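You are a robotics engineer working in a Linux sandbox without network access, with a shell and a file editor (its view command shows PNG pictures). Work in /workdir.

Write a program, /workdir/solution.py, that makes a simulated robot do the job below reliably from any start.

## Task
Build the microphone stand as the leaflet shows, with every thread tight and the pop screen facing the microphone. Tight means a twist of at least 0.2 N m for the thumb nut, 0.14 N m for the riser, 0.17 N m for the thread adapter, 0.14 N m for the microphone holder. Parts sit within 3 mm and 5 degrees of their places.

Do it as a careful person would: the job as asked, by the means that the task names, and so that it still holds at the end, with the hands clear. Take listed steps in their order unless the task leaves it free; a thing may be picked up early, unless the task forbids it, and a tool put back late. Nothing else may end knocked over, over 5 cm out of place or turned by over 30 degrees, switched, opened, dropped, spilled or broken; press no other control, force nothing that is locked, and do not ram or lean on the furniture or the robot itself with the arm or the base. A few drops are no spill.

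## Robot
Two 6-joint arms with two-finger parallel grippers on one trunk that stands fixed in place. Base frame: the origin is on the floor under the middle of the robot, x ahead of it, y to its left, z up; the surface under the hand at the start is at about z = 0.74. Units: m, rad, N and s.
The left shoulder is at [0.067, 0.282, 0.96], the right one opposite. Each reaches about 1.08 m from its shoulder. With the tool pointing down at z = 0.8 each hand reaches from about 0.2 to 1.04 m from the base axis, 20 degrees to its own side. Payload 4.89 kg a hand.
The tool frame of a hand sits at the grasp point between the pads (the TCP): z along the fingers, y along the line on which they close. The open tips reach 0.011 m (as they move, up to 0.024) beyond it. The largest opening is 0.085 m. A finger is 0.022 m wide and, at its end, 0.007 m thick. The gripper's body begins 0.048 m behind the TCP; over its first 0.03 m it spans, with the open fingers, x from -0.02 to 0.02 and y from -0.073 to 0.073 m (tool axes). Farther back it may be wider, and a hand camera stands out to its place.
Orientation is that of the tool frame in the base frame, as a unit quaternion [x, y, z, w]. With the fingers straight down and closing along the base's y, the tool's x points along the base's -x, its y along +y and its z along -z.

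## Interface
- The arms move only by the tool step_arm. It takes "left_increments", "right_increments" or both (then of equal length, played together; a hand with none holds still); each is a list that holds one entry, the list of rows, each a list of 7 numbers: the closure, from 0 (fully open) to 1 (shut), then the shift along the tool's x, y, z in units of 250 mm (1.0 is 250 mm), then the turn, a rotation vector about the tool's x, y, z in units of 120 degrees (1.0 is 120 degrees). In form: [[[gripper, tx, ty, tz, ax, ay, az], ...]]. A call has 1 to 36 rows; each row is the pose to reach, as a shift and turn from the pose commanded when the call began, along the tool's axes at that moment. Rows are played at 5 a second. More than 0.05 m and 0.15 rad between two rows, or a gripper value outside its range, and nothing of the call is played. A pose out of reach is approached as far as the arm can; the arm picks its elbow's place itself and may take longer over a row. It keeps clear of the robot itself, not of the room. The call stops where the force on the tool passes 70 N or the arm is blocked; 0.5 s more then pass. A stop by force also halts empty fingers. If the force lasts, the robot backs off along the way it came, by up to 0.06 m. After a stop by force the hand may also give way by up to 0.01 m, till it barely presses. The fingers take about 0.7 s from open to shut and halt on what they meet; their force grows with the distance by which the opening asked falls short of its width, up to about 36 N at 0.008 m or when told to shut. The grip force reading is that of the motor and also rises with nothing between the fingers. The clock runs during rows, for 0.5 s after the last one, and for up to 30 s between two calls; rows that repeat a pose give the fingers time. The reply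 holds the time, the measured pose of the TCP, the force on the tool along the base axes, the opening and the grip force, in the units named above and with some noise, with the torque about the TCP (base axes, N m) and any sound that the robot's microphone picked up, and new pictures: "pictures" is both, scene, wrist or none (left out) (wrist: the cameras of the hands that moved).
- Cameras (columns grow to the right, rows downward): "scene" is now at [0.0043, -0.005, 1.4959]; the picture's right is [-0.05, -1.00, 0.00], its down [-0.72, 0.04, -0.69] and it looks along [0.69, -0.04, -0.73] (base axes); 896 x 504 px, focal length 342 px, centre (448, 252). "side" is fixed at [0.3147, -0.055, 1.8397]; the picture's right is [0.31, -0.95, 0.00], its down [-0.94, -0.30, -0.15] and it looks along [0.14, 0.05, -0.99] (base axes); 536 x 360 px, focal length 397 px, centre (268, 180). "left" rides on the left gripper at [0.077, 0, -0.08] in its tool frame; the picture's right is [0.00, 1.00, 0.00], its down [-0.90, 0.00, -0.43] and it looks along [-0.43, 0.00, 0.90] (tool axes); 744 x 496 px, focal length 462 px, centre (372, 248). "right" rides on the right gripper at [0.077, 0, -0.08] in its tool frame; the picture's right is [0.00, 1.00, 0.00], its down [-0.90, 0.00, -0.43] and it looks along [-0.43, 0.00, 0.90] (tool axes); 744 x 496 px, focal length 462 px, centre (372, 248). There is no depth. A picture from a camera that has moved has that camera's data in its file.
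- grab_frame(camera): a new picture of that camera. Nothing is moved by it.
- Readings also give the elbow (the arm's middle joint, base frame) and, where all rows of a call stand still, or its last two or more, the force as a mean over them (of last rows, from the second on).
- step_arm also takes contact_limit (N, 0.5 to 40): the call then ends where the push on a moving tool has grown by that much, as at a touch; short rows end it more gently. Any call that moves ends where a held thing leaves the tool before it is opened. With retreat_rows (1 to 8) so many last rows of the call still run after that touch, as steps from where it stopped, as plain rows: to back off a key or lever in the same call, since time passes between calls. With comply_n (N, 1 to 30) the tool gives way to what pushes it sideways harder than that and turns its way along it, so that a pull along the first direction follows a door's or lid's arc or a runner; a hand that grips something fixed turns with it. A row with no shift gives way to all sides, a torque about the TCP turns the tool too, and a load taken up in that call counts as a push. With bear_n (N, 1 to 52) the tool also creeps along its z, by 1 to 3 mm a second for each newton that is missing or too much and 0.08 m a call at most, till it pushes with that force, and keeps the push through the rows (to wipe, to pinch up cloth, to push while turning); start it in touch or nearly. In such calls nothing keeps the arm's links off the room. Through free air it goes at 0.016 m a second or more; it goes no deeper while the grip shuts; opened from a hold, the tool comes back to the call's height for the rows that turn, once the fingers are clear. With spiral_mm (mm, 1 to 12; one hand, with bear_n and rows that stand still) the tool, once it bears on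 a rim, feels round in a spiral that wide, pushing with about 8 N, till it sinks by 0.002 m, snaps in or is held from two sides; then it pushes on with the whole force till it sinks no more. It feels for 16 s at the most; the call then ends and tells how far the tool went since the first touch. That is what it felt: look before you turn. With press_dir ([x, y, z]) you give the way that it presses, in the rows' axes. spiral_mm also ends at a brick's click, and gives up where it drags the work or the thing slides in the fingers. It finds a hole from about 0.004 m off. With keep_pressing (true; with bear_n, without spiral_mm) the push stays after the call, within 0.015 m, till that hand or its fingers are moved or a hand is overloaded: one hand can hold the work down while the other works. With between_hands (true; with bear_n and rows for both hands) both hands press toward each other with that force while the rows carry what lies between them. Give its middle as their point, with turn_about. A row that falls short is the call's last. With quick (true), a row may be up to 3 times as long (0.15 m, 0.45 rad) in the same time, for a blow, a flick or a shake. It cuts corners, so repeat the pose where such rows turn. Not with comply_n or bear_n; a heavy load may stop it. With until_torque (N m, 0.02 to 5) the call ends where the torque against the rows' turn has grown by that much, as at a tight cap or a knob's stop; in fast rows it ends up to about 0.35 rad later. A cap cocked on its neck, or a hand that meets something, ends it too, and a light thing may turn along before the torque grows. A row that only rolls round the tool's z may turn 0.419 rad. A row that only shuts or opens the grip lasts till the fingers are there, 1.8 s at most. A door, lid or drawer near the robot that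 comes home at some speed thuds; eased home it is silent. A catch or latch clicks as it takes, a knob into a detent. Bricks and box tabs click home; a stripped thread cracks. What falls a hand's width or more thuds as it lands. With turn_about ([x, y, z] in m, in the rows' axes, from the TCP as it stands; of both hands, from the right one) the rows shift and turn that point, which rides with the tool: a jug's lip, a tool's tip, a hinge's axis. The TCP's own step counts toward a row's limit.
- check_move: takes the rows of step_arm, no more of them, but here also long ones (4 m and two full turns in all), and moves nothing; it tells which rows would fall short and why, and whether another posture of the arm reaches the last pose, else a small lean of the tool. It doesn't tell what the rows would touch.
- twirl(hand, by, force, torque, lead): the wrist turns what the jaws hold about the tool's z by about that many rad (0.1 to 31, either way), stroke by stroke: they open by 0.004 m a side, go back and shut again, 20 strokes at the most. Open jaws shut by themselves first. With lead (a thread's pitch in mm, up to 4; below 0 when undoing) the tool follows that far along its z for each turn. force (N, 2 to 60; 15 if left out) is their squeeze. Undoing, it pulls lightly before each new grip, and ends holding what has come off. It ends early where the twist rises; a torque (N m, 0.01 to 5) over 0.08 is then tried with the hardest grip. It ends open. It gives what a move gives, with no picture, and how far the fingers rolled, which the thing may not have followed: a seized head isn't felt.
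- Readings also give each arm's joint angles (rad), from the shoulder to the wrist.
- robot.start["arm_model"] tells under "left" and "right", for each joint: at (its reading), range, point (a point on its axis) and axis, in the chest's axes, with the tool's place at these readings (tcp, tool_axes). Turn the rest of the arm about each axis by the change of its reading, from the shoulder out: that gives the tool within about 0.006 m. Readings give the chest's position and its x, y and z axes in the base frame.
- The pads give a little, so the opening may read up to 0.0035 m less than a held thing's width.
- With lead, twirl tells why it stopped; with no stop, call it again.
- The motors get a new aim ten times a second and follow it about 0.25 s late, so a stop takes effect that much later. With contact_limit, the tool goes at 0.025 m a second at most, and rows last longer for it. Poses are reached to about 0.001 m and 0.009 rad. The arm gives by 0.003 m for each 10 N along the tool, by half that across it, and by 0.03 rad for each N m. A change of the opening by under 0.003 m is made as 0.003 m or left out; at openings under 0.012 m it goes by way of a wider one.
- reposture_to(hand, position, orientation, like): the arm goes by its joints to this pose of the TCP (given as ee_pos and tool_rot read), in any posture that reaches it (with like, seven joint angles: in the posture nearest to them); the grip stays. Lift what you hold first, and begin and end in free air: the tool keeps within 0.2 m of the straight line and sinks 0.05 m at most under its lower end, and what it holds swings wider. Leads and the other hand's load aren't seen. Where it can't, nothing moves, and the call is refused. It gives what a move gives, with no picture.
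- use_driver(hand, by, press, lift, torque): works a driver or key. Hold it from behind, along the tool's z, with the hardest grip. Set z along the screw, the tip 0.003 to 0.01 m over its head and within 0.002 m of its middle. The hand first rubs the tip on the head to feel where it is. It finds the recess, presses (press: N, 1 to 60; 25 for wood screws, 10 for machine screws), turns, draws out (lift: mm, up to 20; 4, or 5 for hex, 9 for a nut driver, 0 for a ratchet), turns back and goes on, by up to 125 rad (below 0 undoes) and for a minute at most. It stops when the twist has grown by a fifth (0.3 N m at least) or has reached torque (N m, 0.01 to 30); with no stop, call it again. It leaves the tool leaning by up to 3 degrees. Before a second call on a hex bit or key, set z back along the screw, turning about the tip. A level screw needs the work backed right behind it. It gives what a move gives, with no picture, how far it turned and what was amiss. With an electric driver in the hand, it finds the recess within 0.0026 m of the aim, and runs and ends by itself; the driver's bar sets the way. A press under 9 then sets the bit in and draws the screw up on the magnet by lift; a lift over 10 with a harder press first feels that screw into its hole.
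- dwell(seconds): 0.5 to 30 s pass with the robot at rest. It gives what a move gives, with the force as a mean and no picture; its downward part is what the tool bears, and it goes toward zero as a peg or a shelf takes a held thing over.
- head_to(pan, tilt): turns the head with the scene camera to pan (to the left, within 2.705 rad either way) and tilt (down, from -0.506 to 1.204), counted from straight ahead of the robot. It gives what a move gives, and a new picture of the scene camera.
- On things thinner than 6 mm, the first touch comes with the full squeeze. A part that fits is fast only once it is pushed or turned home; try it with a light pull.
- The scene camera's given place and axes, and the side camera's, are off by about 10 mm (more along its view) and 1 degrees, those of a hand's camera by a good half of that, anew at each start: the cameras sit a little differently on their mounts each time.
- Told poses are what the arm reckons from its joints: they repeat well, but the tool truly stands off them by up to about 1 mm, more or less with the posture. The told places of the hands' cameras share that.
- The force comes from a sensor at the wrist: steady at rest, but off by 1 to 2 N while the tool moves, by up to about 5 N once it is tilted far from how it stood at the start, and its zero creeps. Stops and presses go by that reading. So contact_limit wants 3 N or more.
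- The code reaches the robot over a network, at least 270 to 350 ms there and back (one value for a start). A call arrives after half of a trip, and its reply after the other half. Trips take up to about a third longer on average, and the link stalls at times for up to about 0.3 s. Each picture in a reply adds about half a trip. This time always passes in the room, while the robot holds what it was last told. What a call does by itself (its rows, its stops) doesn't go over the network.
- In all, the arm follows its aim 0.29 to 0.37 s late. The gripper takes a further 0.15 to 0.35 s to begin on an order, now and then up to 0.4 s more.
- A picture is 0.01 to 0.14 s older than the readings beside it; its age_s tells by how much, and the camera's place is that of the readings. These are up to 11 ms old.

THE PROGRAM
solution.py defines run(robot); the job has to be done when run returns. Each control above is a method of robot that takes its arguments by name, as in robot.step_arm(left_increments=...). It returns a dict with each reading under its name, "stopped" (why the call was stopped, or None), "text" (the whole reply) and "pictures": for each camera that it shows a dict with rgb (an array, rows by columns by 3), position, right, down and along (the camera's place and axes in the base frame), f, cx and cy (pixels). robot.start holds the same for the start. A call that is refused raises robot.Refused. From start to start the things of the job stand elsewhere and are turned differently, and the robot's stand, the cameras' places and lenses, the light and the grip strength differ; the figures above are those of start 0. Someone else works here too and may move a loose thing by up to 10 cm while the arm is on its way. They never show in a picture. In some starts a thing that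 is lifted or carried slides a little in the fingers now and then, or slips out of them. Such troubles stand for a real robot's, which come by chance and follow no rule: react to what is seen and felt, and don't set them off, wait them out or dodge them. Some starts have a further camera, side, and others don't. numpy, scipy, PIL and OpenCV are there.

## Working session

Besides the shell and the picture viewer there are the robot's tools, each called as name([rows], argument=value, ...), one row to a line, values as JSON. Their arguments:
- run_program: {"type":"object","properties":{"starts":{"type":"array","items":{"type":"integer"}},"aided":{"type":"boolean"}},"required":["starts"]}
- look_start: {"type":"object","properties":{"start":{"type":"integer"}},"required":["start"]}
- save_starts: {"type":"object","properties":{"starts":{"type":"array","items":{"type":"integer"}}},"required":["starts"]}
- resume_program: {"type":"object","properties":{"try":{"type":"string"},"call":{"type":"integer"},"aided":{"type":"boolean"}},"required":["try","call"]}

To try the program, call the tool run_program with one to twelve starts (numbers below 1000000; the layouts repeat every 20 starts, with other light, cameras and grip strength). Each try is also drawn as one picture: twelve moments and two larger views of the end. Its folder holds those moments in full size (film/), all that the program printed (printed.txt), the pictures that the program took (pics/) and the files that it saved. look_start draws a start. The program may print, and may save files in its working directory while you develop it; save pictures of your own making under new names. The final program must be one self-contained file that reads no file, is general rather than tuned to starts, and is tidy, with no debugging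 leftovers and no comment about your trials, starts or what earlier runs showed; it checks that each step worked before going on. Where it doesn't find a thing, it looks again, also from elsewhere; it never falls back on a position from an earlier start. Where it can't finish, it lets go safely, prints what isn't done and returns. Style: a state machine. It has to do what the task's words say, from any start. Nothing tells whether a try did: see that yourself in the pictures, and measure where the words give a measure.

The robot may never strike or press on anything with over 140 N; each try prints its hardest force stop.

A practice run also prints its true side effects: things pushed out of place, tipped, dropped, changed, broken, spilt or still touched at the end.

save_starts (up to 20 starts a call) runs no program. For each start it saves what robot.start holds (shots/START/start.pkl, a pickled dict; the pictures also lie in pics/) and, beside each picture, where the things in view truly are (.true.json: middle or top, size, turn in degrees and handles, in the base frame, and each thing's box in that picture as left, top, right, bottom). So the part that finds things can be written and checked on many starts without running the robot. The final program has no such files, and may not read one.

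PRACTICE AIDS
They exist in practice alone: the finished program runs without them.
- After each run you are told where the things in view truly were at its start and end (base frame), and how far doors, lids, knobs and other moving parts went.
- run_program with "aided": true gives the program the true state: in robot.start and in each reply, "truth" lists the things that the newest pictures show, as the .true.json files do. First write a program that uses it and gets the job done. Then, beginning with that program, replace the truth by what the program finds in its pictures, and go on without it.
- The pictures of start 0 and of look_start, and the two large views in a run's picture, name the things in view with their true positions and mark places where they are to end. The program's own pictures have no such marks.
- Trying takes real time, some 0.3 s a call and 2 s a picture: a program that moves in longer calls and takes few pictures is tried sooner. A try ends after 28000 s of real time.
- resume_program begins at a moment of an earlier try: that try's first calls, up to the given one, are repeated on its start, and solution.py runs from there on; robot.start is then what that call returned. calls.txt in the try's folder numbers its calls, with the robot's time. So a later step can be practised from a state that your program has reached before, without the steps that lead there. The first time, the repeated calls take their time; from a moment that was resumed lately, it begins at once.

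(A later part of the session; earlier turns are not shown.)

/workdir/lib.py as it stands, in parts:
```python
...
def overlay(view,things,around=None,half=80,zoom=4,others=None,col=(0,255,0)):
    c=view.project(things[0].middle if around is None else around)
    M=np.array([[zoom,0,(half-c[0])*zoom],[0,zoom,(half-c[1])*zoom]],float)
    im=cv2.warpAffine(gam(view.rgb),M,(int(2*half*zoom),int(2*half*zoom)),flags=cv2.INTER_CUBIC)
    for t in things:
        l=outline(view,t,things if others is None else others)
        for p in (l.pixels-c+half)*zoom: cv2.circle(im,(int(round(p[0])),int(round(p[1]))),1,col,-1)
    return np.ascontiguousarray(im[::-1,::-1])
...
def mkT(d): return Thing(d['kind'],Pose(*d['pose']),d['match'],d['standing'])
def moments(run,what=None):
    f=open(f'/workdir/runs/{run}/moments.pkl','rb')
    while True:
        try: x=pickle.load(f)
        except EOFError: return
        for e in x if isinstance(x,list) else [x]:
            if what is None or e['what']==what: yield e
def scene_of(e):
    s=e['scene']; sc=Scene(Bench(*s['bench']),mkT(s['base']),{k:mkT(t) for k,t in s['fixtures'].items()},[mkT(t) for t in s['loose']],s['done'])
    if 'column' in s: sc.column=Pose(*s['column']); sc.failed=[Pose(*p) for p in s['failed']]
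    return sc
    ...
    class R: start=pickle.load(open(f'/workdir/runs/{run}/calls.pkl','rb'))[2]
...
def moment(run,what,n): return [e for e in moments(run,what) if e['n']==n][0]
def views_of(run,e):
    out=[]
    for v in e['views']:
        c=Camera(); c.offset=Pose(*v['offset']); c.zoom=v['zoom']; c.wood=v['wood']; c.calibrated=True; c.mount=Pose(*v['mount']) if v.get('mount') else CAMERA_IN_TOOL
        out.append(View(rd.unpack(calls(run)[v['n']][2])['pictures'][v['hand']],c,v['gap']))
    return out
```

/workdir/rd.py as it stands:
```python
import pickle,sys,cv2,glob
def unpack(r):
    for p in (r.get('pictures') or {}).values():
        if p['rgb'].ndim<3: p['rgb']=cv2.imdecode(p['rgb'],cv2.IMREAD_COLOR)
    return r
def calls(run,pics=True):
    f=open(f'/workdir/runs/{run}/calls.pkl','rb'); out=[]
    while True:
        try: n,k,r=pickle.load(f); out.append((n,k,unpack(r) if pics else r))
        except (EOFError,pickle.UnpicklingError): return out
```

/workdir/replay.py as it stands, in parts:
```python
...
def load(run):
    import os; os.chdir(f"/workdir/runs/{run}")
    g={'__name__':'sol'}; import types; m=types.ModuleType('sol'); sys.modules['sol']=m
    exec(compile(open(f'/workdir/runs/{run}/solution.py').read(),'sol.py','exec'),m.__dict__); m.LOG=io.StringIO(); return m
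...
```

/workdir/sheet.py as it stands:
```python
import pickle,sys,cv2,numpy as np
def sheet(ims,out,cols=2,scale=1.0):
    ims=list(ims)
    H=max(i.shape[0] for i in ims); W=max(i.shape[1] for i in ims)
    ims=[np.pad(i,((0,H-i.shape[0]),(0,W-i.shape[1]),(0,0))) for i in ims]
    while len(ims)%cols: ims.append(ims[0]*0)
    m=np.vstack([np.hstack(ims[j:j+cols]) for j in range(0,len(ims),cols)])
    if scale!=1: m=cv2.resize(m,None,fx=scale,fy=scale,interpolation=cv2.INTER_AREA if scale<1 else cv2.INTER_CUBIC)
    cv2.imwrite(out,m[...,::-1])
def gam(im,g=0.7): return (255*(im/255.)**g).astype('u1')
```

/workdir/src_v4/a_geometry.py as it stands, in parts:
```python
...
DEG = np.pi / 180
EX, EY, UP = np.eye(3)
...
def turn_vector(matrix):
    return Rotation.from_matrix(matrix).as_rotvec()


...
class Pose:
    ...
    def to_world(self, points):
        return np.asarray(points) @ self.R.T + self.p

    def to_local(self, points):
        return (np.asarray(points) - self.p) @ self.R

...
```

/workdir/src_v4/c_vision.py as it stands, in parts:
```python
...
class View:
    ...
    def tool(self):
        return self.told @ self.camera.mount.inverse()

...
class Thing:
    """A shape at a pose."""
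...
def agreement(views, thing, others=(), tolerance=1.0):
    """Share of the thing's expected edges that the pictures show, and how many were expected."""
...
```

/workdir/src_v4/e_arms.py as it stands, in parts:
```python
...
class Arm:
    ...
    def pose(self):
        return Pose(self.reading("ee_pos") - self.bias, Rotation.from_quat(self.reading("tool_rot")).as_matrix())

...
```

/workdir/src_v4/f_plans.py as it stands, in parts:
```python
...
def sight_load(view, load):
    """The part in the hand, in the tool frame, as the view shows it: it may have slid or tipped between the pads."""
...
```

```bash
cd /workdir && export OMP_NUM_THREADS=1 && cat > t23.py <<'E'
from lib import *
run='017_start39'; e=moment(run,'take_in',213); vs=views_of(run,e); sc=scene_of(e)
r=[t for t in sc.loose if t.kind=='riser'][0]
ims=[overlay(v,[r],half=130,zoom=2,others=sc.things) for v in vs]
cv2.imwrite('v.png',np.hstack(ims)[...,::-1])
print(r.pose.p,r.pose.z,r.middle); tr=sc.fixtures['collar tray']; print(tr.pose.to_local(r.pose.p)*1e3,tr.pose.R.T@r.pose.z)
E
python3 t23.py; cat src/b_tool.py; cat src/e_arms.py
```

```text
[ 0.61 -0.24  0.76] [-0.26 -0.97 -0.04] [ 0.6  -0.27  0.76]
[57.46 41.6  20.12] [-0.4  -0.91 -0.04]


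# ------------------------------------------------------------------------------------------------
# The gripper's outline
# ------------------------------------------------------------------------------------------------

FULL_OPENING = 85.2 * MM
CAMERA_IN_TOOL = Pose([0.077, 0, -0.08], turn(-EY * 25.46 * DEG) @ turn(UP * 90 * DEG))


def tip_reach(gap):
    """How far the finger tips reach beyond the TCP at this opening."""
    return np.sqrt((57.5 * MM) ** 2 - (gap / 2 - 5.7 * MM) ** 2) - 33 * MM


def gripper_boxes(gap):
    """Low and high corners, in the tool frame, of boxes that enclose the hand; the pads come first."""
    half, tip = gap / 2 / MM, tip_reach(gap) / MM
    finger = [((-6.5, half, tip - 10), (6.5, half + 7.5, tip)),
              ((-11, half, tip - 38), (11, half + 7.5, tip - 1.5)),
              ((-9, half + 5, tip - 40), (9, half + 17, tip - 11)),
              ((-21, half, tip - 62), (21, half + 34, tip - 36))]
    boxes = []
    for low, high in finger:
        boxes += [(low, high), ((low[0], -high[1], low[2]), (high[0], -low[1], high[2]))]
    span = 66 + half / 4
    boxes += [((-12, -half - 47, -60), (12, half + 47, -38)), ((-24, -span, -100), (24, span, -46)),
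              ((-58, -43, -150), (45, 43, -78)), ((40, -26, -128), (108, 26, -66))]
    return np.array(boxes) * MM


def box_corners(boxes):
    return np.stack([boxes[:, picks, (0, 1, 2)] for picks in product((0, 1), repeat=3)], 1)


def box_distances(boxes, points):
    """For each box, the signed distance to the nearest of the points."""
    along = np.ascontiguousarray(points.T)
    excess = np.maximum(boxes[:, 0, :, None] - along, along - boxes[:, 1, :, None])
    outside = np.sqrt((np.maximum(excess, 0) ** 2).sum(1))
    return (outside + np.minimum(excess.max(1), 0)).min(1, initial=np.inf)


def segment_distance(a, b, points):
    share = np.clip((points - a) @ (b - a) / ((b - a) @ (b - a)), 0, 1)
    return norm(points - a - share[:, None] * (b - a)).min(initial=np.inf)


def pads_shape():
    """The ends of the open fingers, in the tool frame."""
    tip, half = tip_reach(FULL_OPENING) / MM, FULL_OPENING / 2 / MM
    face = np.concatenate([[(11, tip - 13)], circle(4.85, (6.15, tip - 4.85), 0, np.pi / 2, 5),
                           circle(4.85, (-6.15, tip - 4.85), np.pi / 2, np.pi, 5), [(-11, tip - 13)]])
    shape = Shape(*[Prism(face, *sorted(side * np.array([half + 0.1, half + 6.6])), frame=Pose(R=ON_EDGE))
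                    for side in (-1, 1)], spacing=MM)
    shape.creases = shape.creases[shape.creases[:, 0, 2] > (tip - 11) * MM]
    return shape


SHAPES["pads"] = pads_shape()

# ------------------------------------------------------------------------------------------------
# The arms
# ------------------------------------------------------------------------------------------------

ROLL_LIMIT = 2.85
ROW_TURN = 0.13
FIRST_TURN = 2.9  # by which a thread is started before the fingers let go of it


class Trouble(Exception):
    """A move or a step didn't go as planned."""


class Linkage:
    """Where an arm's links are for a pose of its tool, with the elbow up and the wrist above the hand."""

    def __init__(self, model, chest, side):
        points = np.array(model["point"]) + chest
        self.side, self.shoulder = side, points[0]
        across = np.array(model["axis"][1])
        self.upper = norm(np.cross(points[3] - points[1], across))
        self.fore = norm(np.cross(points[4] - points[3], across))
        self.offset = abs((points[5] - points[0]) @ across)
        self.wrist = norm(points[5] - points[4])
        self.neck = abs((points[6] - points[5]) @ model["axis"][5])
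        self.hand = abs((np.array(model["tcp"]) + chest - points[5]) @ model["axis"][6])

    def wrist_axes(self, position, pointing):
        """The wrist's centre, the elbow's axis and the direction from which the hand's roll is counted."""
        centre = position - pointing * self.hand
        out = centre - self.shoulder
        azimuth = heading(out) + self.side * np.arcsin(self.offset / max(norm(out[:2]), self.offset))
        across = level(azimuth + np.pi / 2)
        return centre, across, unit(np.cross(pointing, across))

    def roll(self, tool):
        zero = self.wrist_axes(tool.p, tool.z)[2]
        return np.arctan2(np.cross(zero, -tool.R[:, 0]) @ tool.z, zero @ -tool.R[:, 0])

    def tool(self, position, pointing, roll):
        x = -turn(pointing * roll) @ self.wrist_axes(position, pointing)[2]
        return Pose(position, np.c_[x, np.cross(pointing, x), pointing])

    def links(self, tool):
        """The arm as capsules (end, end, radius) from the hand up, or None where it can't take the pose."""
        centre, across, zero = self.wrist_axes(tool.p, tool.z)
        outward = across * self.side
        second = centre - zero * self.neck
        first = second + outward * self.wrist
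        line = first - self.shoulder - outward * (self.wrist - self.offset)
        span = norm(line)
        if not 0.24 < span < 0.992 * (self.upper + self.fore) or abs(tool.z @ across) > 0.9:
            return None
        along = (span ** 2 + self.upper ** 2 - self.fore ** 2) / (2 * span)
        elbow = self.shoulder + unit(line) * along + np.cross(unit(line), across) * np.sqrt(self.upper ** 2 - along ** 2)
        return [(tool.p - tool.z * 0.18, centre - tool.z * 0.025, 0.052),
                (centre, second - zero * 0.025, 0.052),
                (second, first + outward * 0.04, 0.056),
                (first, elbow, 0.054),
                (elbow + outward * 0.01, elbow - outward * 0.16, 0.068),
                (elbow - outward * self.offset, self.shoulder - outward * self.offset, 0.066)]

    def raised(self, tool, height):
        """The pose straight above this one, as near to that height as the arm reaches."""
        for z in np.arange(height, tool.p[2], -0.01):
            if self.links(Pose([*tool.p[:2], z], tool.R)):
                return Pose([*tool.p[:2], z], tool.R)
        return tool

    def hull(self, tool):
        """Points on the surface of the arm and of its open hand."""
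        ways = unit(np.array([way for way in product((-1.0, 0, 1), repeat=3) if any(way)]))
        rings = [centre + ways * radius for a, b, radius in self.links(tool)
                 for centre in np.linspace(a, b, 2 + int(norm(b - a) / 0.06))]
        return np.concatenate(rings + [tool.to_world(box_corners(gripper_boxes(FULL_OPENING)).reshape(-1, 3))])

    def between(self, start, goal, shares):
        """Poses on the straight way from start to goal, rolling the way that the wrist allows."""
        rolls = self.roll(start), self.roll(goal)
        return [self.tool(start.p + (goal.p - start.p) * s, unit(start.z + (goal.z - start.z) * s),
                          rolls[0] + (rolls[1] - rolls[0]) * s) for s in shares]

    def distance(self, start, goal):
        """The shift and the turn on the way from start to goal."""
        poses = self.between(start, goal, np.linspace(0, 1, 5))
        return norm(goal.p - start.p), sum(angle_from(a, b) for a, b in zip(poses, poses[1:]))

    def paced(self, start, goal, pace):
        """Poses from start to goal, eased at both ends, and at most pace and one row's turn apart."""
        shares = np.linspace(0, 1, 25)
        poses = self.between(start, goal, shares)
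        progress = np.cumsum([0] + [max(norm(b.p - a.p) / pace, angle_from(a, b) / ROW_TURN)
                                    for a, b in zip(poses, poses[1:])])
        count = int(np.ceil(1.3 * progress[-1])) + (norm(goal.p - start.p) > 2 * MM or angle_from(start, goal) > 0.01)
        time = np.arange(1, count + 1) / max(count, 1)
        eased = time - 0.3 * np.sin(2 * np.pi * time) / (2 * np.pi)
        return self.between(start, goal, np.interp(eased * progress[-1], progress, shares))


class Arm:
    """One arm with its gripper and camera."""

    ROWS_PER_CALL = 34

    def __init__(self, robot, name):
        self.robot, self.name = robot, name
        side = 1 if name == "left" else -1
        self.linkage = Linkage(robot.start["arm_model"][name], np.array(robot.start["chest position"]), side)
        self.park = self.linkage.tool(np.array([0.3, 0.32 * side, 1.2]), -UP, 0.0)
        self.keep_out = np.zeros((0, 3))  # the other arm in its park
        self.camera = Camera()
        self.reply = robot.start
        self.bias = np.zeros(3)  # of the position read, from the one that goes with the pictures
        self.aim = self.pose
        self.opening = self.gap
        self.load = None  # the part held, in the tool frame
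        self.part = None  # how it is held

    def reading(self, name):
        return self.reply[f"{self.name}_{name}"]

    @property
    def pose(self):
        return Pose(self.reading("ee_pos") - self.bias, Rotation.from_quat(self.reading("tool_rot")).as_matrix())

    @property
    def gap(self):
        return self.reading("finger_gap")

    def holds(self):
        """Whether the fingers, told to close, have halted on the part."""
        return self.opening + MM < self.gap and -4.5 < self.gap / MM - self.part.width < 2

    def call(self, control, **arguments):
        try:
            self.reply = getattr(self.robot, control)(**arguments)
        except self.robot.Refused as refusal:
            raise Trouble(f"the {self.name} arm refused a move: {refusal}") from refusal
        return self.reply["stopped"]

    def play(self, poses, pictures="none", **options):
        """Plays one call of rows; returns why it was stopped, if it was."""
        closure = float(np.clip(1 - self.opening / FULL_OPENING, 0, 1))
        steps = [self.aim.inverse() @ pose for pose in poses]
        rows = [[closure, *(step.p / 0.25).tolist(), *(turn_vector(step.R) / (120 * DEG)).tolist()] for step in steps]
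        stopped = self.call("step_arm", pictures=pictures, **{f"{self.name}_increments": [rows]}, **options)
        self.aim = self.pose if stopped else poses[-1]
        if self.load and not self.holds():
            raise Trouble(f"the {self.load.kind} has slipped out of the fingers")
        return stopped

    def follow(self, waypoints, pace, repeats, picture=False, **options):
        """Plays eased straight moves whose longest step is pace; returns why they were stopped, if they were."""
        legs = zip([self.aim, *waypoints], waypoints)
        rows = [pose for start, goal in legs for pose in self.linkage.paced(start, goal, pace)]
        rows += [waypoints[-1]] * repeats
        stopped = None
        while rows and not stopped:
            turns = np.cumsum([angle_from(a, b) for a, b in zip([self.aim] + rows, rows)])
            count = min(self.ROWS_PER_CALL, int(np.searchsorted(turns, 2.9)))
            batch, rows = rows[:count], rows[count:]
            stopped = self.play(batch, "wrist" if picture and not rows else "none", **options)
        return stopped

    def travel(self, *waypoints, pace=0.044, picture=False):
        """Moves through free air."""
        stopped = self.follow(waypoints, pace, 2 if picture else 1, picture)
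        if stopped:
            raise Trouble(f"the {self.name} arm was stopped: {stopped}")
        shift, angle = norm(self.pose.p - self.aim.p), angle_from(self.aim, self.pose)
        if shift > 2.5 * MM or angle > 0.015:
            self.aim = self.pose
            if shift > 15 * MM or angle > 0.06:
                raise Trouble(f"the {self.name} arm fell short of its goal")

    def feel(self, *waypoints, limit=5.0, pace=4 * MM):
        """Moves slowly; returns whether it stopped at a touch."""
        return bool(self.follow(waypoints, pace, 1, contact_limit=limit))

    def touch_down(self):
        """Rests the finger tips lightly on the floor just below them, or they would ride over a flat part."""
        if self.feel(self.aim.shifted(-UP * 4 * MM), limit=4, pace=1.5 * MM):
            self.play([self.aim.shifted(-UP * 0.7 * MM)] * 2)

    def grip(self, opening):
        self.opening = float(np.clip(opening, 0, FULL_OPENING))
        self.play([self.aim] * 3)

    def squeeze(self):
        self.grip((self.part.width - self.part.squeeze) * MM)

    def release(self, play):
        """Lets go of the load, opening this much wider than it is."""
        self.load = None
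        self.grip(self.part.width * MM + play)

    def seek(self, radius):
        """Bears down lightly and circles, so that the foot of the load can sink into a hole nearby."""
        start, foot = self.aim, (self.aim @ self.load.pose).p
        rows = [start.turned(turn(UP * 0.05 * np.sin(5 * np.pi * s)), foot).shifted(level(8 * np.pi * s) * radius * s)
                for s in np.linspace(0, 1, 33)]
        self.play(rows + [start] * 2, bear_n=max(2.0 + self.reading("force")[2], 1.0), press_dir=(-start.R[2]).tolist())
        self.aim = Pose([*start.p[:2], self.pose.p[2]], start.R)

    def screw(self, axis, angle):
        """Turns the hand clockwise about an upright axis, bearing on it lightly and following a thread."""
        start = self.aim.shifted(-UP * 0.5 * MM)
        angles = np.r_[np.linspace(0, angle, int(angle / 0.12) + 2), angle]
        lead = -UP * self.part.pitch * MM / (2 * np.pi)
        self.play([start.turned(turn(-UP * a), axis).shifted(lead * a) for a in angles], until_torque=0.1)

    def is_held_down(self):
        """Tries a light pull."""
        start, height = self.aim, self.pose.p[2]
        self.play([start.shifted(UP * 2 * MM)] * 3)
        rise = self.pose.p[2] - height
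        self.play([start])
        return rise < 0.8 * MM

    def twirl(self):
        """Screws on, stroke by stroke; returns how far the fingers rolled and whether the torque was reached."""
        stopped = self.call("twirl", hand=self.name, by=20.0, lead=self.part.pitch, torque=self.part.torque)
        self.aim, self.opening = self.pose, self.gap
        return self.reply["fingers rolled"], "torque asked" in (stopped or "")

    def view(self):
        """The picture that came with the last move, or else a new one; the hand must be at rest in free air."""
        if self.name not in (self.reply.get("pictures") or {}):
            self.play([self.aim] * 2, "wrist")
        view = View(self.reply["pictures"][self.name], self.camera, self.gap)
        self.bias, self.aim = self.reading("ee_pos") - view.tool.p, view.tool
        return view
```

View /workdir/v.png

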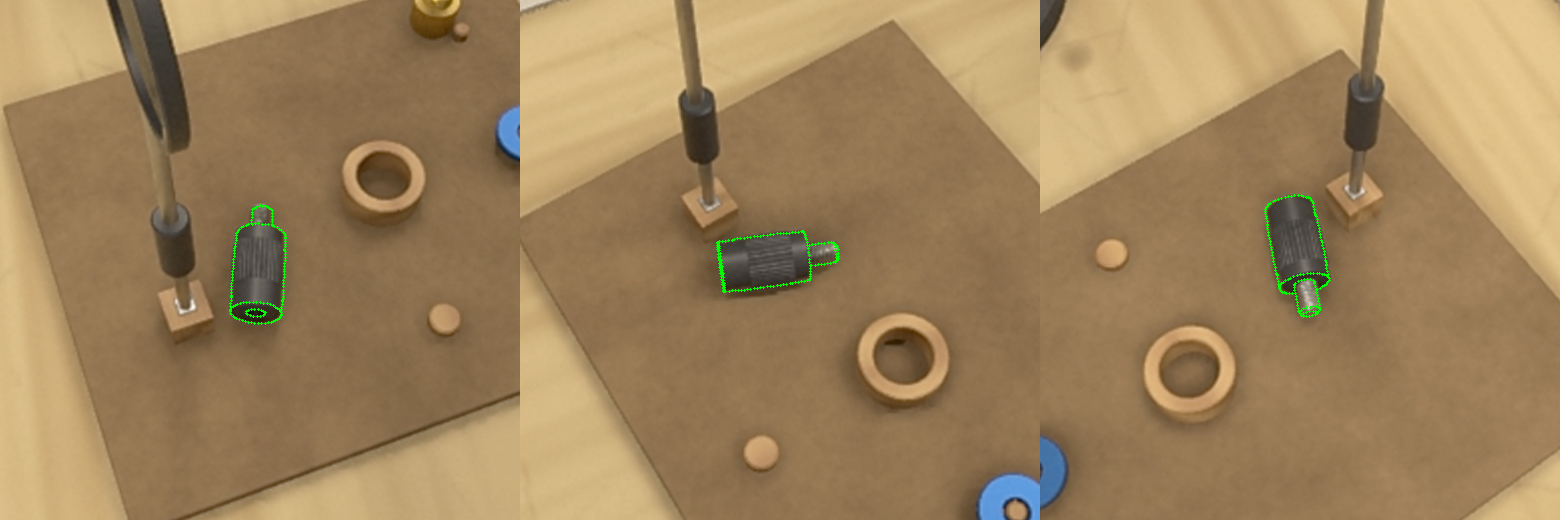

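```bash
cd /workdir && cat src/d_parts.py; grep -n "class Thing" -A45 src/a_geometry.py
```

```text
# ------------------------------------------------------------------------------------------------
# Finding the loose parts
# ------------------------------------------------------------------------------------------------

TONES = ("red", "blue", "brass", "grey")
TRAYS = ("washer tray", "collar tray")
SUPPORTS = np.array([0, TRAY_HEIGHT, POST_HEIGHT, BASE_HEIGHT])
SLEEVE_HEIGHT = 77 * MM
SURVEY_RANGE = 0.25


def attitudes(kind):
    """Orientations spread over the ways in which a part may stand, lean or lie."""
    if kind == "plate":
        return [turn(UP * yaw) @ turn(EX * flip) for yaw in np.arange(0, 120, 8) * DEG for flip in (0, np.pi)]
    found = []
    for tilt in np.arange(0, 91 if PARTS[kind].reversible else 181, 30) * DEG:
        count = min(1 + int(np.sin(tilt) * 2 * np.pi * SHAPES[kind].reach / (7 * MM)), 30)
        found += [turn(level(2 * np.pi * k / count) * tilt) for k in range(count)]
    return found


class Evidence:
    """What a view says for and against a part of each tone, pixel by pixel, at half its size."""

    SCALE = 0.5

    def __init__(self, view, bench, known):
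        self.view = view
        self.size = rows, columns = tuple(int(length * self.SCALE) for length in view.blind.shape)
        pixels = np.stack(np.meshgrid(np.arange(columns), np.arange(rows)), -1) / self.SCALE
        shown = view.shows(pixels, 1) & bench.holds(view.on_level(pixels, bench.height), 8 * MM)
        tones = {name: cv2.pyrDown(view.tones[name].astype(np.float32))[:rows, :columns] for name in TONES + ("floor",)}
        self.gains = {name: (tones[name] - 1.5 * tones["floor"]) * shown for name in TONES}
        self.open = {name: shown.copy() for name in TONES}
        for thing in known:
            if thing.kind == "base":
                self.explain(thing, ("grey",))
                self.explain(Thing("socket", thing.pose), ("brass",))
            elif thing.kind == "leaflet":
                self.explain(thing, TONES, 3)
            elif thing.kind in PARTS:
                self.explain(thing, (PARTS[thing.kind].tone,))

    def cover(self, thing):
        return thing.silhouette(self.view, self.size, scale=self.SCALE)

    def explain(self, thing, tones, margin=1):
        """Takes away what a thing of these tones accounts for or hides."""
        covered = cv2.dilate(self.cover(thing), np.ones((2 * margin + 1,) * 2, np.uint8)) > 0
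        for name in TONES:
            self.open[name] &= ~covered if name in tones else ~covered | (self.gains[name] > 0.6)
            self.gains[name] *= self.open[name]

    def votes(self, tone, points):
        pixels = self.view.project(points)
        shown = self.view.shows(pixels, 1) & View.read(self.open[tone], pixels * self.SCALE)
        return View.read(self.view.tones[tone], pixels) * shown, shown

    def gain(self, thing, offsets):
        """The area that the thing would explain, less what speaks against it, at each of the offsets."""
        view, middle = self.view, thing.middle
        depth = view.pose.to_local(middle)[2]
        centre = view.project(middle) * self.SCALE
        if depth < 2 * thing.shape.reach or (np.abs(centre - view.centre * self.SCALE) > view.centre * 0.7).any():
            return np.zeros(len(offsets))
        pixel = depth / (view.focal * self.SCALE)
        shifts = view.project(middle + offsets) * self.SCALE - centre
        half, margin = int(1.35 * thing.shape.reach / pixel) + 2, int(np.abs(shifts).max()) + 1
        centre = np.round(centre)
        template = thing.silhouette(view, (2 * half + 1,) * 2, centre - half, self.SCALE).astype(np.float32)
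        window = cv2.warpAffine(self.gains[PARTS[thing.kind].tone], np.c_[np.eye(2), half + margin - centre],
                                (2 * (half + margin) + 1,) * 2, flags=cv2.INTER_NEAREST)
        return View.read(cv2.matchTemplate(window, template, cv2.TM_CCORR), shifts + margin) * pixel ** 2

    def fill(self, thing):
        """How many of the thing's open pixels may be a part's, and how many there are."""
        tone = PARTS[thing.kind].tone
        covered = (self.cover(thing) > 0) & self.open[tone]
        return np.array([(self.gains[tone][covered] > -0.25).sum(), covered.sum()])


def slide(evidence, thing, offsets):
    """The thing at the offset where it explains most, and how much that is."""
    gains = sum(each.gain(thing, offsets) for each in evidence)
    return Thing(thing.kind, thing.pose.shifted(offsets[gains.argmax()])), gains.max()


def cube(half, step, heights):
    return (grid(np.zeros(3), half, half, step)[:, :, None] + np.outer(heights, UP)).reshape(-1, 3)


def settle(views, guess, known, bench):
    """Fits of a guess to the edges: standing on a support, lying level, and with its tilt free."""
    def fitted(pose, spans, shift, tilt):
        thing = fit_pose(views, Thing(guess.kind, pose), known, spans, (0.004, 0.004, shift, tilt, tilt, 0.2))
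        thing.match = agreement(views, thing, known)[0]
        return thing

    kept = fitted(guess.pose, (6, 4, 3, 3, 2), 0.004, LEVEL[0])
    free = fitted(kept.pose, (7, 5, 4, 3, 3, 2, 2), 0.004, 0.3)
    fits = [kept] if abs(guess.pose.z[2]) < 0.01 else []
    for support in bench.height + SUPPORTS if abs(guess.pose.z[2]) > 0.99 else ():
        rise = support - kept.skin[:, 2].min()
        if abs(rise) < 7 * MM:
            thing = fitted(kept.pose.shifted(UP * rise), (4, 3, 2, 2), 0.3 * MM, LEVEL[0])
            thing.pose, thing.standing = thing.pose.shifted(UP * (support - thing.skin[:, 2].min())), True
            fits.append(fit_pose(views, thing, known, (3, 2), (0.003, 0.003, 1e-5, *LEVEL, 0.1)))
    return fits + [free]


def stands_like(thing, other):
    """Whether a freely tilted fit can't be told from a standing one."""
    return (other.standing and not thing.standing and thing.kind == other.kind
            and norm(thing.middle - other.middle) < 3 * MM
            and angle_between(thing.pose.z, other.pose.z) * thing.shape.reach < 2.2 * MM)


def merit(thing, known, bench):
    """How believable a fit is: parts mostly stand flat, seldom upside down, and neither float nor sink in."""
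    def meets(lift, solids):
        points = thing.skin + UP * lift
        inside = [solid.inside((other.pose @ solid.frame).to_local(points))
                  for other in known for solid in other.shape.solids[:solids]
                  if norm(other.middle - thing.middle) < other.shape.reach + thing.shape.reach]
        return np.any([points[:, 2] < bench.height, *inside], 0).sum()

    sunk = sum(meets(depth * MM, 1) > 2 for depth in (2.5, 3.5, 5, 7))
    floating = meets(-3 * MM, None) == 0
    flipped = thing.pose.tilt > 130 * DEG and not PARTS[thing.kind].reversible
    return thing.match + 0.05 * thing.standing - 0.07 * flipped - 0.1 * sunk - 0.06 * floating


def guess_at(evidence, kinds, spot):
    """For each kind and way of lying, the pose that explains most around a spot, and how much that is."""
    guesses = {}
    for kind in kinds:
        shape = SHAPES[kind]
        offsets = cube(9 * MM + 0.6 * shape.reach, 1.5 * MM + shape.reach / 50, np.arange(0, 31, 3) * MM)
        for rotation in attitudes(kind):
            origin = np.r_[(spot - rotation @ shape.middle)[:2], spot[2] - (shape.skin @ rotation[2]).min()]
            guess = slide(evidence, Thing(kind, Pose(origin, rotation)), offsets)
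            x, y, z = rotation[:, 2]
            group = kind, round(z, 2), abs(z) < 0.01 and (x > 0, y > 0)
            guesses[group] = max(guess, guesses.get(group, guess), key=lambda each: each[1])
    return list(guesses.values())


def identify(evidence, kinds, spot, known, bench):
    """The part that best explains a spot of colour, or None."""
    guesses = guess_at(evidence, kinds, spot)
    most = max(gain for _, gain in guesses)
    fits = []
    for guess, gain in sorted(guesses, key=lambda each: each[0].pose.tilt):
        if gain > 0.65 * most > 0:
            for thing in settle([each.view for each in evidence], guess, known, bench):
                filled, area = sum(each.fill(thing) for each in evidence)
                if filled > 0.7 * area and area > 60 and thing.match > 0.4:
                    fits.append((thing, merit(thing, known, bench), slide(evidence, thing, np.zeros((1, 3)))[1]))
        if any(thing.standing and score > 0.83 and gain > 0.8 * most for thing, score, gain in fits):
            break
    fits = [fit for fit in fits if not any(stands_like(fit[0], other) for other, _, _ in fits)]
    most = max([most] + [gain for _, _, gain in fits])
    return max(fits, key=lambda fit: fit[1] + 0.4 * fit[2] / most)[0] if fits else None


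def floor_around(centre, bench, known):
    """A grid of places on the bench and the base, and which of them the leaflet leaves free."""
    floor = grid(np.r_[centre[:2], bench.height], SURVEY_RANGE, SURVEY_RANGE, 3 * MM)
    free = bench.holds(floor)
    for thing in known:
        x, y, _ = np.moveaxis(thing.pose.to_local(floor), -1, 0)
        if thing.kind == "base":
            floor[..., 2] += BASE_HEIGHT * (np.hypot(x, y) < 70 * MM)
        elif thing.kind == "leaflet":
            free &= (x < 0) | (np.abs(y) > 0.225)
    return floor, free


def tone_strength(evidence, tone, points):
    """How well the views agree that the points have this tone and belong to nothing known."""
    votes, shown = np.sum([each.votes(tone, points) for each in evidence], 0)
    return votes / np.maximum(shown, min(len(evidence), 2))


def find_parts(views, kinds, bench, known, centre):
    """The small parts of these kinds around the centre that the views show besides the known things."""
    evidence = [Evidence(view, bench, known) for view in views]
    floor, free = floor_around(centre, bench, known)
    points = floor[:, :, None] + np.outer(np.arange(3, 40, 5) * MM, UP)
    found = []
    for tone in TONES:
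        candidates = [kind for kind in kinds if PARTS[kind].tone == tone and kind != "pop screen"]
        untried = free.copy()
        for _ in range(16 * bool(candidates)):
            strength = cv2.GaussianBlur(tone_strength(evidence, tone, points), (0, 0), 2).max(-1) * untried
            if strength.max() < 0.4:
                break
            spot = floor[np.unravel_index(strength.argmax(), strength.shape)]
            thing = identify(evidence, candidates, spot, known + found, bench)
            untried &= norm(floor - spot) > 12 * MM
            if thing:
                if PARTS[thing.kind].reversible and thing.pose.z[2] < 0:
                    thing.pose = thing.pose.turned(turn(thing.pose.R[:, 0] * np.pi), thing.middle)
                found.append(thing)
                for each in evidence:
                    each.explain(thing, (tone,))
    return found


def stem_scores(views, sleeve, directions):
    """For each direction, how well the views show the pop screen's thin stem and its disc along it."""
    heights = np.r_[6:160:6, 176:225:11] * MM
    points = sleeve + directions[:, None] * (heights - SLEEVE_HEIGHT)[:, None]
    total, count = 0.0, 0
    for view in views:
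        aside = unit(np.cross(points - view.pose.p, directions[:, None])) * 12 * MM
        pixels = [view.project(points + aside * side) for side in (0, -1, 1)]
        on, left, right = [view.read(view.tones["any"], each) for each in pixels]
        shown = view.shows(pixels[0])
        total += (np.where(heights < 0.165, on - (left + right) / 2, on) * shown).sum(1)
        count += shown.sum(1)
    return total / np.maximum(count, 0.5 * len(views) * len(heights))


def find_pop_screen(views, bench, known, centre):
    """The pop screen, however it lies or leans around the centre, or None. It is traced from its sleeve."""
    evidence = [Evidence(view, bench, known) for view in views]
    floor, free = floor_around(centre, bench, known)
    points = floor[:, :, None] + np.outer(np.arange(6, 90, 4) * MM, UP)
    strength = tone_strength(evidence, "grey", points) ** 2
    strength = (cv2.GaussianBlur(strength, (0, 0), 1.7) - cv2.GaussianBlur(strength, (0, 0), 6)) * free[..., None]
    directions = np.array([level(yaw) * np.sin(tilt) + UP * np.cos(tilt) for tilt in np.arange(0, 112, 2) * DEG
                           for yaw in np.linspace(0, 2 * np.pi, 1 + int(180 * np.sin(tilt)), endpoint=False)])
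    stems = []
    while len(stems) < 16 and strength.max() > 0.15:
        sleeve = points[np.unravel_index(strength.argmax(), strength.shape)]
        strength *= norm(points - sleeve) > 8 * MM
        scores = stem_scores(views, sleeve, directions)
        stems.append((scores.max(), sleeve, directions[scores.argmax()]))
    fits = []
    for _, sleeve, direction in sorted(stems, key=lambda stem: -stem[0])[:3]:
        poses = [Pose(sleeve - direction * (SLEEVE_HEIGHT + along * MM), swing(UP, direction)) for along in (-7, 7)]
        if direction[2] > 0.6:
            poses.append(Pose([*sleeve[:2], bench.height + TRAY_HEIGHT]))
        for pose, roll in product(poses, np.arange(0, 180, 22.5) * DEG):
            thing = Thing("pop screen", pose @ Pose(R=turn(UP * roll)))
            fit_pose(views, thing, known, (10, 8, 6, 4, 3, 2), (0.01,) * 3 + (0.3,) * 3)
            thing.match = agreement(views, thing, known)[0]
            fits.append(thing)
    return max((thing for thing in fits if thing.match > 0.45), key=lambda thing: thing.match, default=None)
```

```bash
cd /workdir && for s in 23 38; do L=runs/017_start$s/log.txt; n=$(grep -n "pop screen" $L | head -1 | cut -d: -f1); echo == $s; tail -n +$n $L | cut -c1-200; done
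```

```text
== 23
#311 t1818 PICK r 19:pop screen 
   plan pop:0@0.649,-0.150/81 cost 0.4 lean 0 roll -1.3 open 20 tip 210.0 
   loose True [-0.   0.1  0.4] 0.18 m 0.79 of 0.81 tone 0.85
   grip -1.5 6.0 37.1 [-0.3  0.1  0.3] [ 0.4 -1.   0.6]
   feel False [ 0.   0.1 -0.1] [-0.1 -1.  -0.8] gap 6
#317 t1836 MOUNT r 19:pop screen 
   base True  [-0.   0.2  0.2] 0.03 m 0.85
   load [ 2.7 -0.1  0.3] tilt [-0.   0.  -0.4] m 0.68  at [  2.4  -0.1 235. ] 
   feel False [ 0.2 -0.3  1.8] [-0.3 -1.   3.1] gap 6
   feel True [ 0.2 -0.3 25.5] [-0.2 -1.1  0.9] gap 6
   seek 2.0 [ 0.2  0.  -0.1] [-0.3 -1.2  2.8] 
   feel True [ 0.3 -0.5 25.4] [-0.3 -0.8  0.7] gap 6
   seek 3.0 [0.3 0.5 0. ] [ 0.2 -1.6  2.6] 
   feel True [ 0.6 -0.1 25.4] [ 0.1 -1.4  0.9] gap 6
   seek 3.5 [-0.4 -0.5  0. ] [ 0.2 -2.   3.4] 
   feel True [ 0.1 -0.5 25.4] [-0.3 -1.2  1.7] gap 6
!! #326 TROUBLE in mount: the pop screen didn't go onto its place
#326 t1873 RECOVER r 19:pop screen try 2
   feel False [ 0.   0.4 -0.4] [ 0.  -1.6 -0.7] gap 6
   grip -1.5 6.0 37.8 [ 0.   0.5 -0.4] [ 0.  -1.6 -0.7]
#328 t1878 MOUNT r 19:pop screen try 2
   base True  [ 0.  -0.2 -0. ] -0.09 m 0.84
   load [0.2 0.4 1.3] tilt [-0.   0.  -0.3] m 0.68  at [  2.6   0.3 236.3] 
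   feel False [0.1 0.8 0.2] [-0.3 -1.   1.8] gap 6
   feel True [ 0.   0.8 23.9] [-0.3 -1.   1.1] gap 6
   seek 2.0 [ 0.2 -0.5 -4.5] [ 0.  -2.2  0.6] 
   feel True [ 0.4 -0.2  8.1] [ 0.  -1.5  0.6] gap 6
#334 t1898 VERIFY r 19:pop screen try 2
   base True  [-0.2  0.2  0. ] -0.17 m 0.8
   lean [-0.9 -2.  -0.5] []
   seated [-0.1 -0.2 -0.8] m 0.63 tone 0.84 col [ 0.  -0.3]
#335 t1901 STEADY r 19:pop screen try 2
#347 t1946 VERIFY r 19:pop screen try 2
   base True  [ 0.  -0.1  0. ] -0.01 m 0.86
   lean [ 2.2 -0.   0.1] []
   seated [ 0.1 -0.   1.6] m 0.73 tone 0.85 col [0.  0.1]
   base True  [ 0.1 -0.1 -0.2] 0.2 m 0.87
   lean [ 2.4 -0.  -0.1] []
   seated [-0.1 -0.1  0.7] m 0.77 tone 0.8 col [ 0.1 -0.1]
#349 t1956 STEADY r 19:pop screen try 2
#361 t2009 VERIFY r 19:pop screen try 2
   base True  [-0.2  0.1  0.1] -0.07 m 0.88
   lean [ 0.2  0.1 -0.1] []
   seated [ 0.3 -0.4 -0.2] m 0.77 tone 0.88 col [-0.1 -0.2]
#362 t2011 FINISH r  
END t2021 20
== 38
#336 t1908 PICK r 19:pop screen 
   plan pop:0@0.650,-0.250/85 cost 0.4 lean 0 roll -1.5 open 20 tip 210.0 
   loose True [ 0.1 -0.6  0.2] 0.12 m 0.88 of 0.85 tone 0.87
   grip -1.5 5.9 33.6 [-0.2 -0.3 -0. ] [ 0.6 -0.2 -0.4]
   feel False [-0.3 -0.5 -0. ] [ 0.9 -0.5 -1.7] gap 6
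#342 t1926 MOUNT r 19:pop screen 
   base True  [-0.5 -0.2  0. ] 0.23 m 0.92
   load [ 0.4 -0.5 -0.3] tilt [ 0.  -0.   0.6] m 0.72  at [ -0.   -0.5 234.1] 
   feel False [-1.   0.3  0.8] [ 1.  -0.4 -1. ] gap 6
   feel True [-0.3  0.4 16.3] [ 0.8 -0.6 -0.1] gap 6
   seek 2.0 [-0.1 -0.3  0. ] [ 0.8 -0.3  2.2] 
   feel True [-0.4  0.3 16.3] [ 1.  -0.1  0.3] gap 6
   seek 3.0 [-0.1 -0.2  0. ] [ 1.3 -0.7 -0.5] 
   feel True [-0.5  0.2 16.3] [ 1.4 -0.6 -0.1] gap 6
   seek 3.5 [ 0.3  0.2 -0.1] [ 1.3 -0.4 -0.4] 
   feel True [-0.3  0.4 16.2] [ 1.2 -0.2  0.1] gap 6
!! #351 TROUBLE in mount: the pop screen didn't go onto its place
#351 t1965 RECOVER r 19:pop screen try 2
   feel False [ 0.   0.  -0.1] [ 1.1 -0.5 -2.3] gap 6
   grip -1.5 5.9 33.6 [ 0.   0.  -0.2] [ 1.1 -0.8 -2.1]
#353 t1970 MOUNT r 19:pop screen try 2
   base True  [ 0.1  0.2 -0.1] -0.02 m 0.91
   load [-0.6 -0.1  0.1] tilt [ 0.  -0.   0.1] m 0.72  at [ -0.6  -0.6 234.3] 
   feel False [ 0.  -0.6  0. ] [ 1.4 -0.1 -0.3] gap 6
   feel True [-0.1 -0.5 15.9] [1.2 0.2 0. ] gap 6
   seek 2.0 [ 0.1 -0.1  0. ] [ 0.5 -0.8 -0.6] 
   feel True [-0.1 -0.6 15.9] [ 0.8 -0.5  0.2] gap 6
   seek 3.0 [0.4 0.6 0. ] [ 1.  -0.7  0.2] 
   feel True [ 0.2 -0.  15.9] [ 1.  -0.3 -0.3] gap 6
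   seek 3.5 [ 0.4 -0.6 -3.2] [ 0.8 -0.5 -0.8] 
   feel False [ 0.3 -0.2 -0.1] [ 0.6 -0.6 -0.5] gap 6
#363 t2010 VERIFY r 19:pop screen try 2
   base True  [-0.1  0.   0.1] -0.18 m 0.88
   lean [1.6 0.1 0.6] []
   seated [ 0.3 -0.   0.3] m 0.81 tone 0.91 col [0.2 0.5]
#364 t2013 STEADY r 19:pop screen try 2
#377 t2066 VERIFY r 19:pop screen try 2
   base True  [0.  0.  0.1] 0.01 m 0.78
   lean [-0.  -0.   0.3] []
   seated [-0.  -0.3  0.1] m 0.8 tone 0.83 col [0.1 0.4]
#378 t2067 FINISH r  
END t2076 20
```

```bash
cd /workdir && export OMP_NUM_THREADS=1 && cat > t24.py <<'E'
from lib import *
import lib
ims=[]
for run in ('017_start23','017_start38'):
  for e in [e for e in moments(run,'sight_load') if e['thing']['kind']=='pop screen'][:1]:
    v=views_of(run,e)[0]; load=mkT(e['thing']); of=lib.fit_pose
    def fp(views,t,*a):
        p0=v.tool.to_local(t.pose.p)-load.pose.p; r=of(views,t,*a)
        if len(sys.argv)>1: print('  ',p0*1e3,(v.tool.to_local(t.pose.p)-load.pose.p)*1e3,turn_vector(v.tool.R.T@t.pose.R@load.pose.R.T)/DEG,round(agreement(views,t)[0],2))
        return r
    lib.fit_pose=fp; r=sight_load(v,load); lib.fit_pose=of
    t=Thing('pop screen',v.tool@r.pose); sc=scene_of(e); print(run,r.match)
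    ims.append(overlay(v,[t,Thing('socket',sc.base.pose)],around=t.pose.to_world(UP*.12),half=130,zoom=3.2))
cv2.imwrite('v.png',np.hstack(ims)[...,::-1])
E
python3 t24.py 1 | cut -c1-100 | head -60
```

```text
   [ 0.  0. -0.] [ 1.73 -0.21  0.  ] [ 0.04 -0.01 -0.45] 0.66
   [ 0.  0. -3.] [ 0.19 -0.22 -2.07] [ 0.05  0.08 -0.46] 0.62
   [ 0.  0. -0.] [ 0.71 -0.29  1.22] [ 0.08  0.33 -0.42] 0.62
   [ 0. -0.  3.] [ 0.58 -0.41  3.73] [ 0.12  0.27 -0.44] 0.64
   [ 0. -0.  6.] [ 0.28 -0.52  6.35] [ 0.16  0.12 -0.43] 0.65
   [0. 0. 9.] [-0.31 -0.6   9.05] [ 0.19 -0.17 -0.37] 0.66
   [ 0.  0. 12.] [-1.49 -0.66 12.43] [ 0.22 -0.75 -0.33] 0.69
   [ 0.  0. 15.] [-1.47 -0.67 12.9 ] [ 0.22 -0.73 -0.32] 0.69
   [ 0. -0. 18.] [-1.43 -0.64 15.44] [ 0.21 -0.7  -0.37] 0.65
   [ 0. -0. 21.] [ 0.48 -0.47 21.23] [ 0.15  0.22 -0.32] 0.62
   [-3. -0. -0.] [-3.23 -0.12 -0.05] [ 0.02 -0.95 -0.39] 0.61
   [-3. -0.  3.] [-4.03 -0.14  2.8 ] [ 0.03 -1.29 -0.35] 0.62
   [-3.  0.  7.] [-2.46 -0.27  6.31] [ 0.09 -0.66 -0.37] 0.62
   [ 0.  0. -0.] [ 1.65 -0.21  0.08] [ 0.04  0.01 -0.44] 0.66
   [ 0. -0.  3.] [ 1.32 -0.24  2.81] [ 0.06 -0.19 -0.4 ] 0.68
   [0. 0. 7.] [ 0.56 -0.46  6.48] [ 0.14 -0.39 -0.4 ] 0.7
   [ 3.  0. -0.] [ 5.13 -0.11 -0.12] [ 0.01  0.82 -0.39] 0.68
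   [3. 0. 3.] [ 4.66 -0.18  2.22] [ 0.03  0.86 -0.36] 0.68
   [3. 0. 7.] [ 4.2  -0.34  5.66] [ 0.09  0.78 -0.33] 0.65
   [ 0.02 -0.   -3.  ] [ 1.01 -0.16 -2.59] [ 0.03 -0.25 -0.46] 0.64
   [ 0.  0. -0.] [ 1.65 -0.21  0.08] [ 0.04  0.01 -0.44] 0.66
   [-0.02  0.    3.  ] [ 1.23 -0.24  2.85] [ 0.06 -0.21 -0.4 ] 0.68
   [-0.04  0.    6.  ] [ 0.62 -0.41  5.57] [ 0.12 -0.41 -0.41] 0.7
   [-0.05 -0.    9.  ] [-0.19 -0.53  8.55] [ 0.16 -0.69 -0.39] 0.7
   [-0.07 -0.   12.  ] [-0.87 -0.66 10.84] [ 0.21 -0.73 -0.37] 0.69
   [-0.09 -0.   15.  ] [-1.44 -0.67 13.14] [ 0.22 -0.66 -0.33] 0.68
   [-0.11  0.   18.  ] [ 0.88 -0.65 16.9 ] [ 0.22  0.26 -0.26] 0.57
   [-0.12  0.   21.  ] [ 0.65 -0.48 20.7 ] [ 0.15  0.15 -0.33] 0.62
   [ 1.62 -0.12  0.08] [ 2.66 -0.08  0.26] [-0.    0.   -0.39] 0.68
017_start23 0.6752416445785255
   [-0.  0. -0.] [ 0.18 -0.83 -0.04] [ 0.2   0.01 -0.18] 0.76
   [ 0. -0. -3.] [ 1.17 -0.85 -1.66] [ 0.2   0.56 -0.12] 0.72
   [-0.  0. -0.] [-0.02 -0.82 -0.01] [ 0.2  -0.03 -0.19] 0.76
   [ 0. -0.  3.] [ 0.04 -0.82  2.32] [ 0.21  0.03 -0.33] 0.69
   [-0.  0.  6.] [-1.55 -0.81  4.83] [ 0.21 -0.76 -0.32] 0.67
   [ 0. -0.  9.] [-1.07 -0.82  7.38] [ 0.19 -0.54 -0.21] 0.63
   [-0.  0. 12.] [-1.55 -0.86  9.77] [ 0.2  -0.77 -0.14] 0.62
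   [ 0. -0. 15.] [ 1.39 -0.93 16.36] [ 0.23  0.67 -0.07] 0.51
   [-0.  0. 18.] [ 1.6  -0.94 16.78] [ 0.24  0.78 -0.11] 0.51
   [ 0. -0. 21.] [ 1.11 -1.   18.98] [ 0.28  0.55 -0.29] 0.48
   [-3.  0.  0.] [-4.58 -0.69 -0.12] [ 0.17 -1.14 -0.19] 0.6
   [-3. -0.  3.] [ 0.04 -0.82  0.86] [ 0.2   0.26 -0.18] 0.74
   [-3. -0.  7.] [-1.37 -0.72  5.37] [ 0.2   0.11 -0.39] 0.66
   [-0.  0. -0.] [ 0.14 -0.82 -0.35] [ 0.2  -0.08 -0.19] 0.76
   [ 0. -0.  3.] [-0.44 -0.79  2.83] [ 0.2   0.05 -0.32] 0.7
   [-0.  0.  7.] [-1.1  -0.81  5.69] [ 0.19 -0.5  -0.21] 0.66
   [3. 0. 0.] [ 5.19 -0.85  0.71] [0.17 0.83 0.07] 0.64
   [3. 0. 3.] [ 4.71 -0.81  3.07] [ 0.17  0.4  -0.01] 0.66
   [3. 0. 7.] [ 3.92 -0.85  6.43] [ 0.19  0.2  -0.2 ] 0.66
   [ 0.02  0.   -3.  ] [ 1.43 -0.88 -2.82] [0.19 0.39 0.03] 0.73
   [-0.  0. -0.] [ 0.14 -0.82 -0.35] [ 0.2  -0.08 -0.19] 0.76
   [-0.02 -0.    3.  ] [-0.37 -0.79  2.85] [ 0.2   0.07 -0.33] 0.7
   [-0.03 -0.    6.  ] [-1.51 -0.79  5.17] [ 0.18 -0.71 -0.18] 0.67
   [-0.05  0.    9.  ] [-0.83 -0.86  6.91] [ 0.19 -0.75 -0.18] 0.65
   [-0.06  0.   12.  ] [ 2.76 -0.89 10.27] [ 0.2   0.55 -0.13] 0.58
   [-0.08 -0.   15.  ] [ 2.09 -0.94 14.63] [ 0.21  0.42 -0.13] 0.56
   [-0.09 -0.   18.  ] [ 1.81 -0.95 15.87] [ 0.23  0.52 -0.23] 0.52
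   [-0.11  0.   21.  ] [ 0.82 -1.   20.25] [ 0.26 -0.41 -0.3 ] 0.51
   [ 0.3  -0.42 -0.35] [ 0.36 -0.47 -0.33] [ 0.   -0.    0.56] 0.72
017_start38 0.7165806620493923
```

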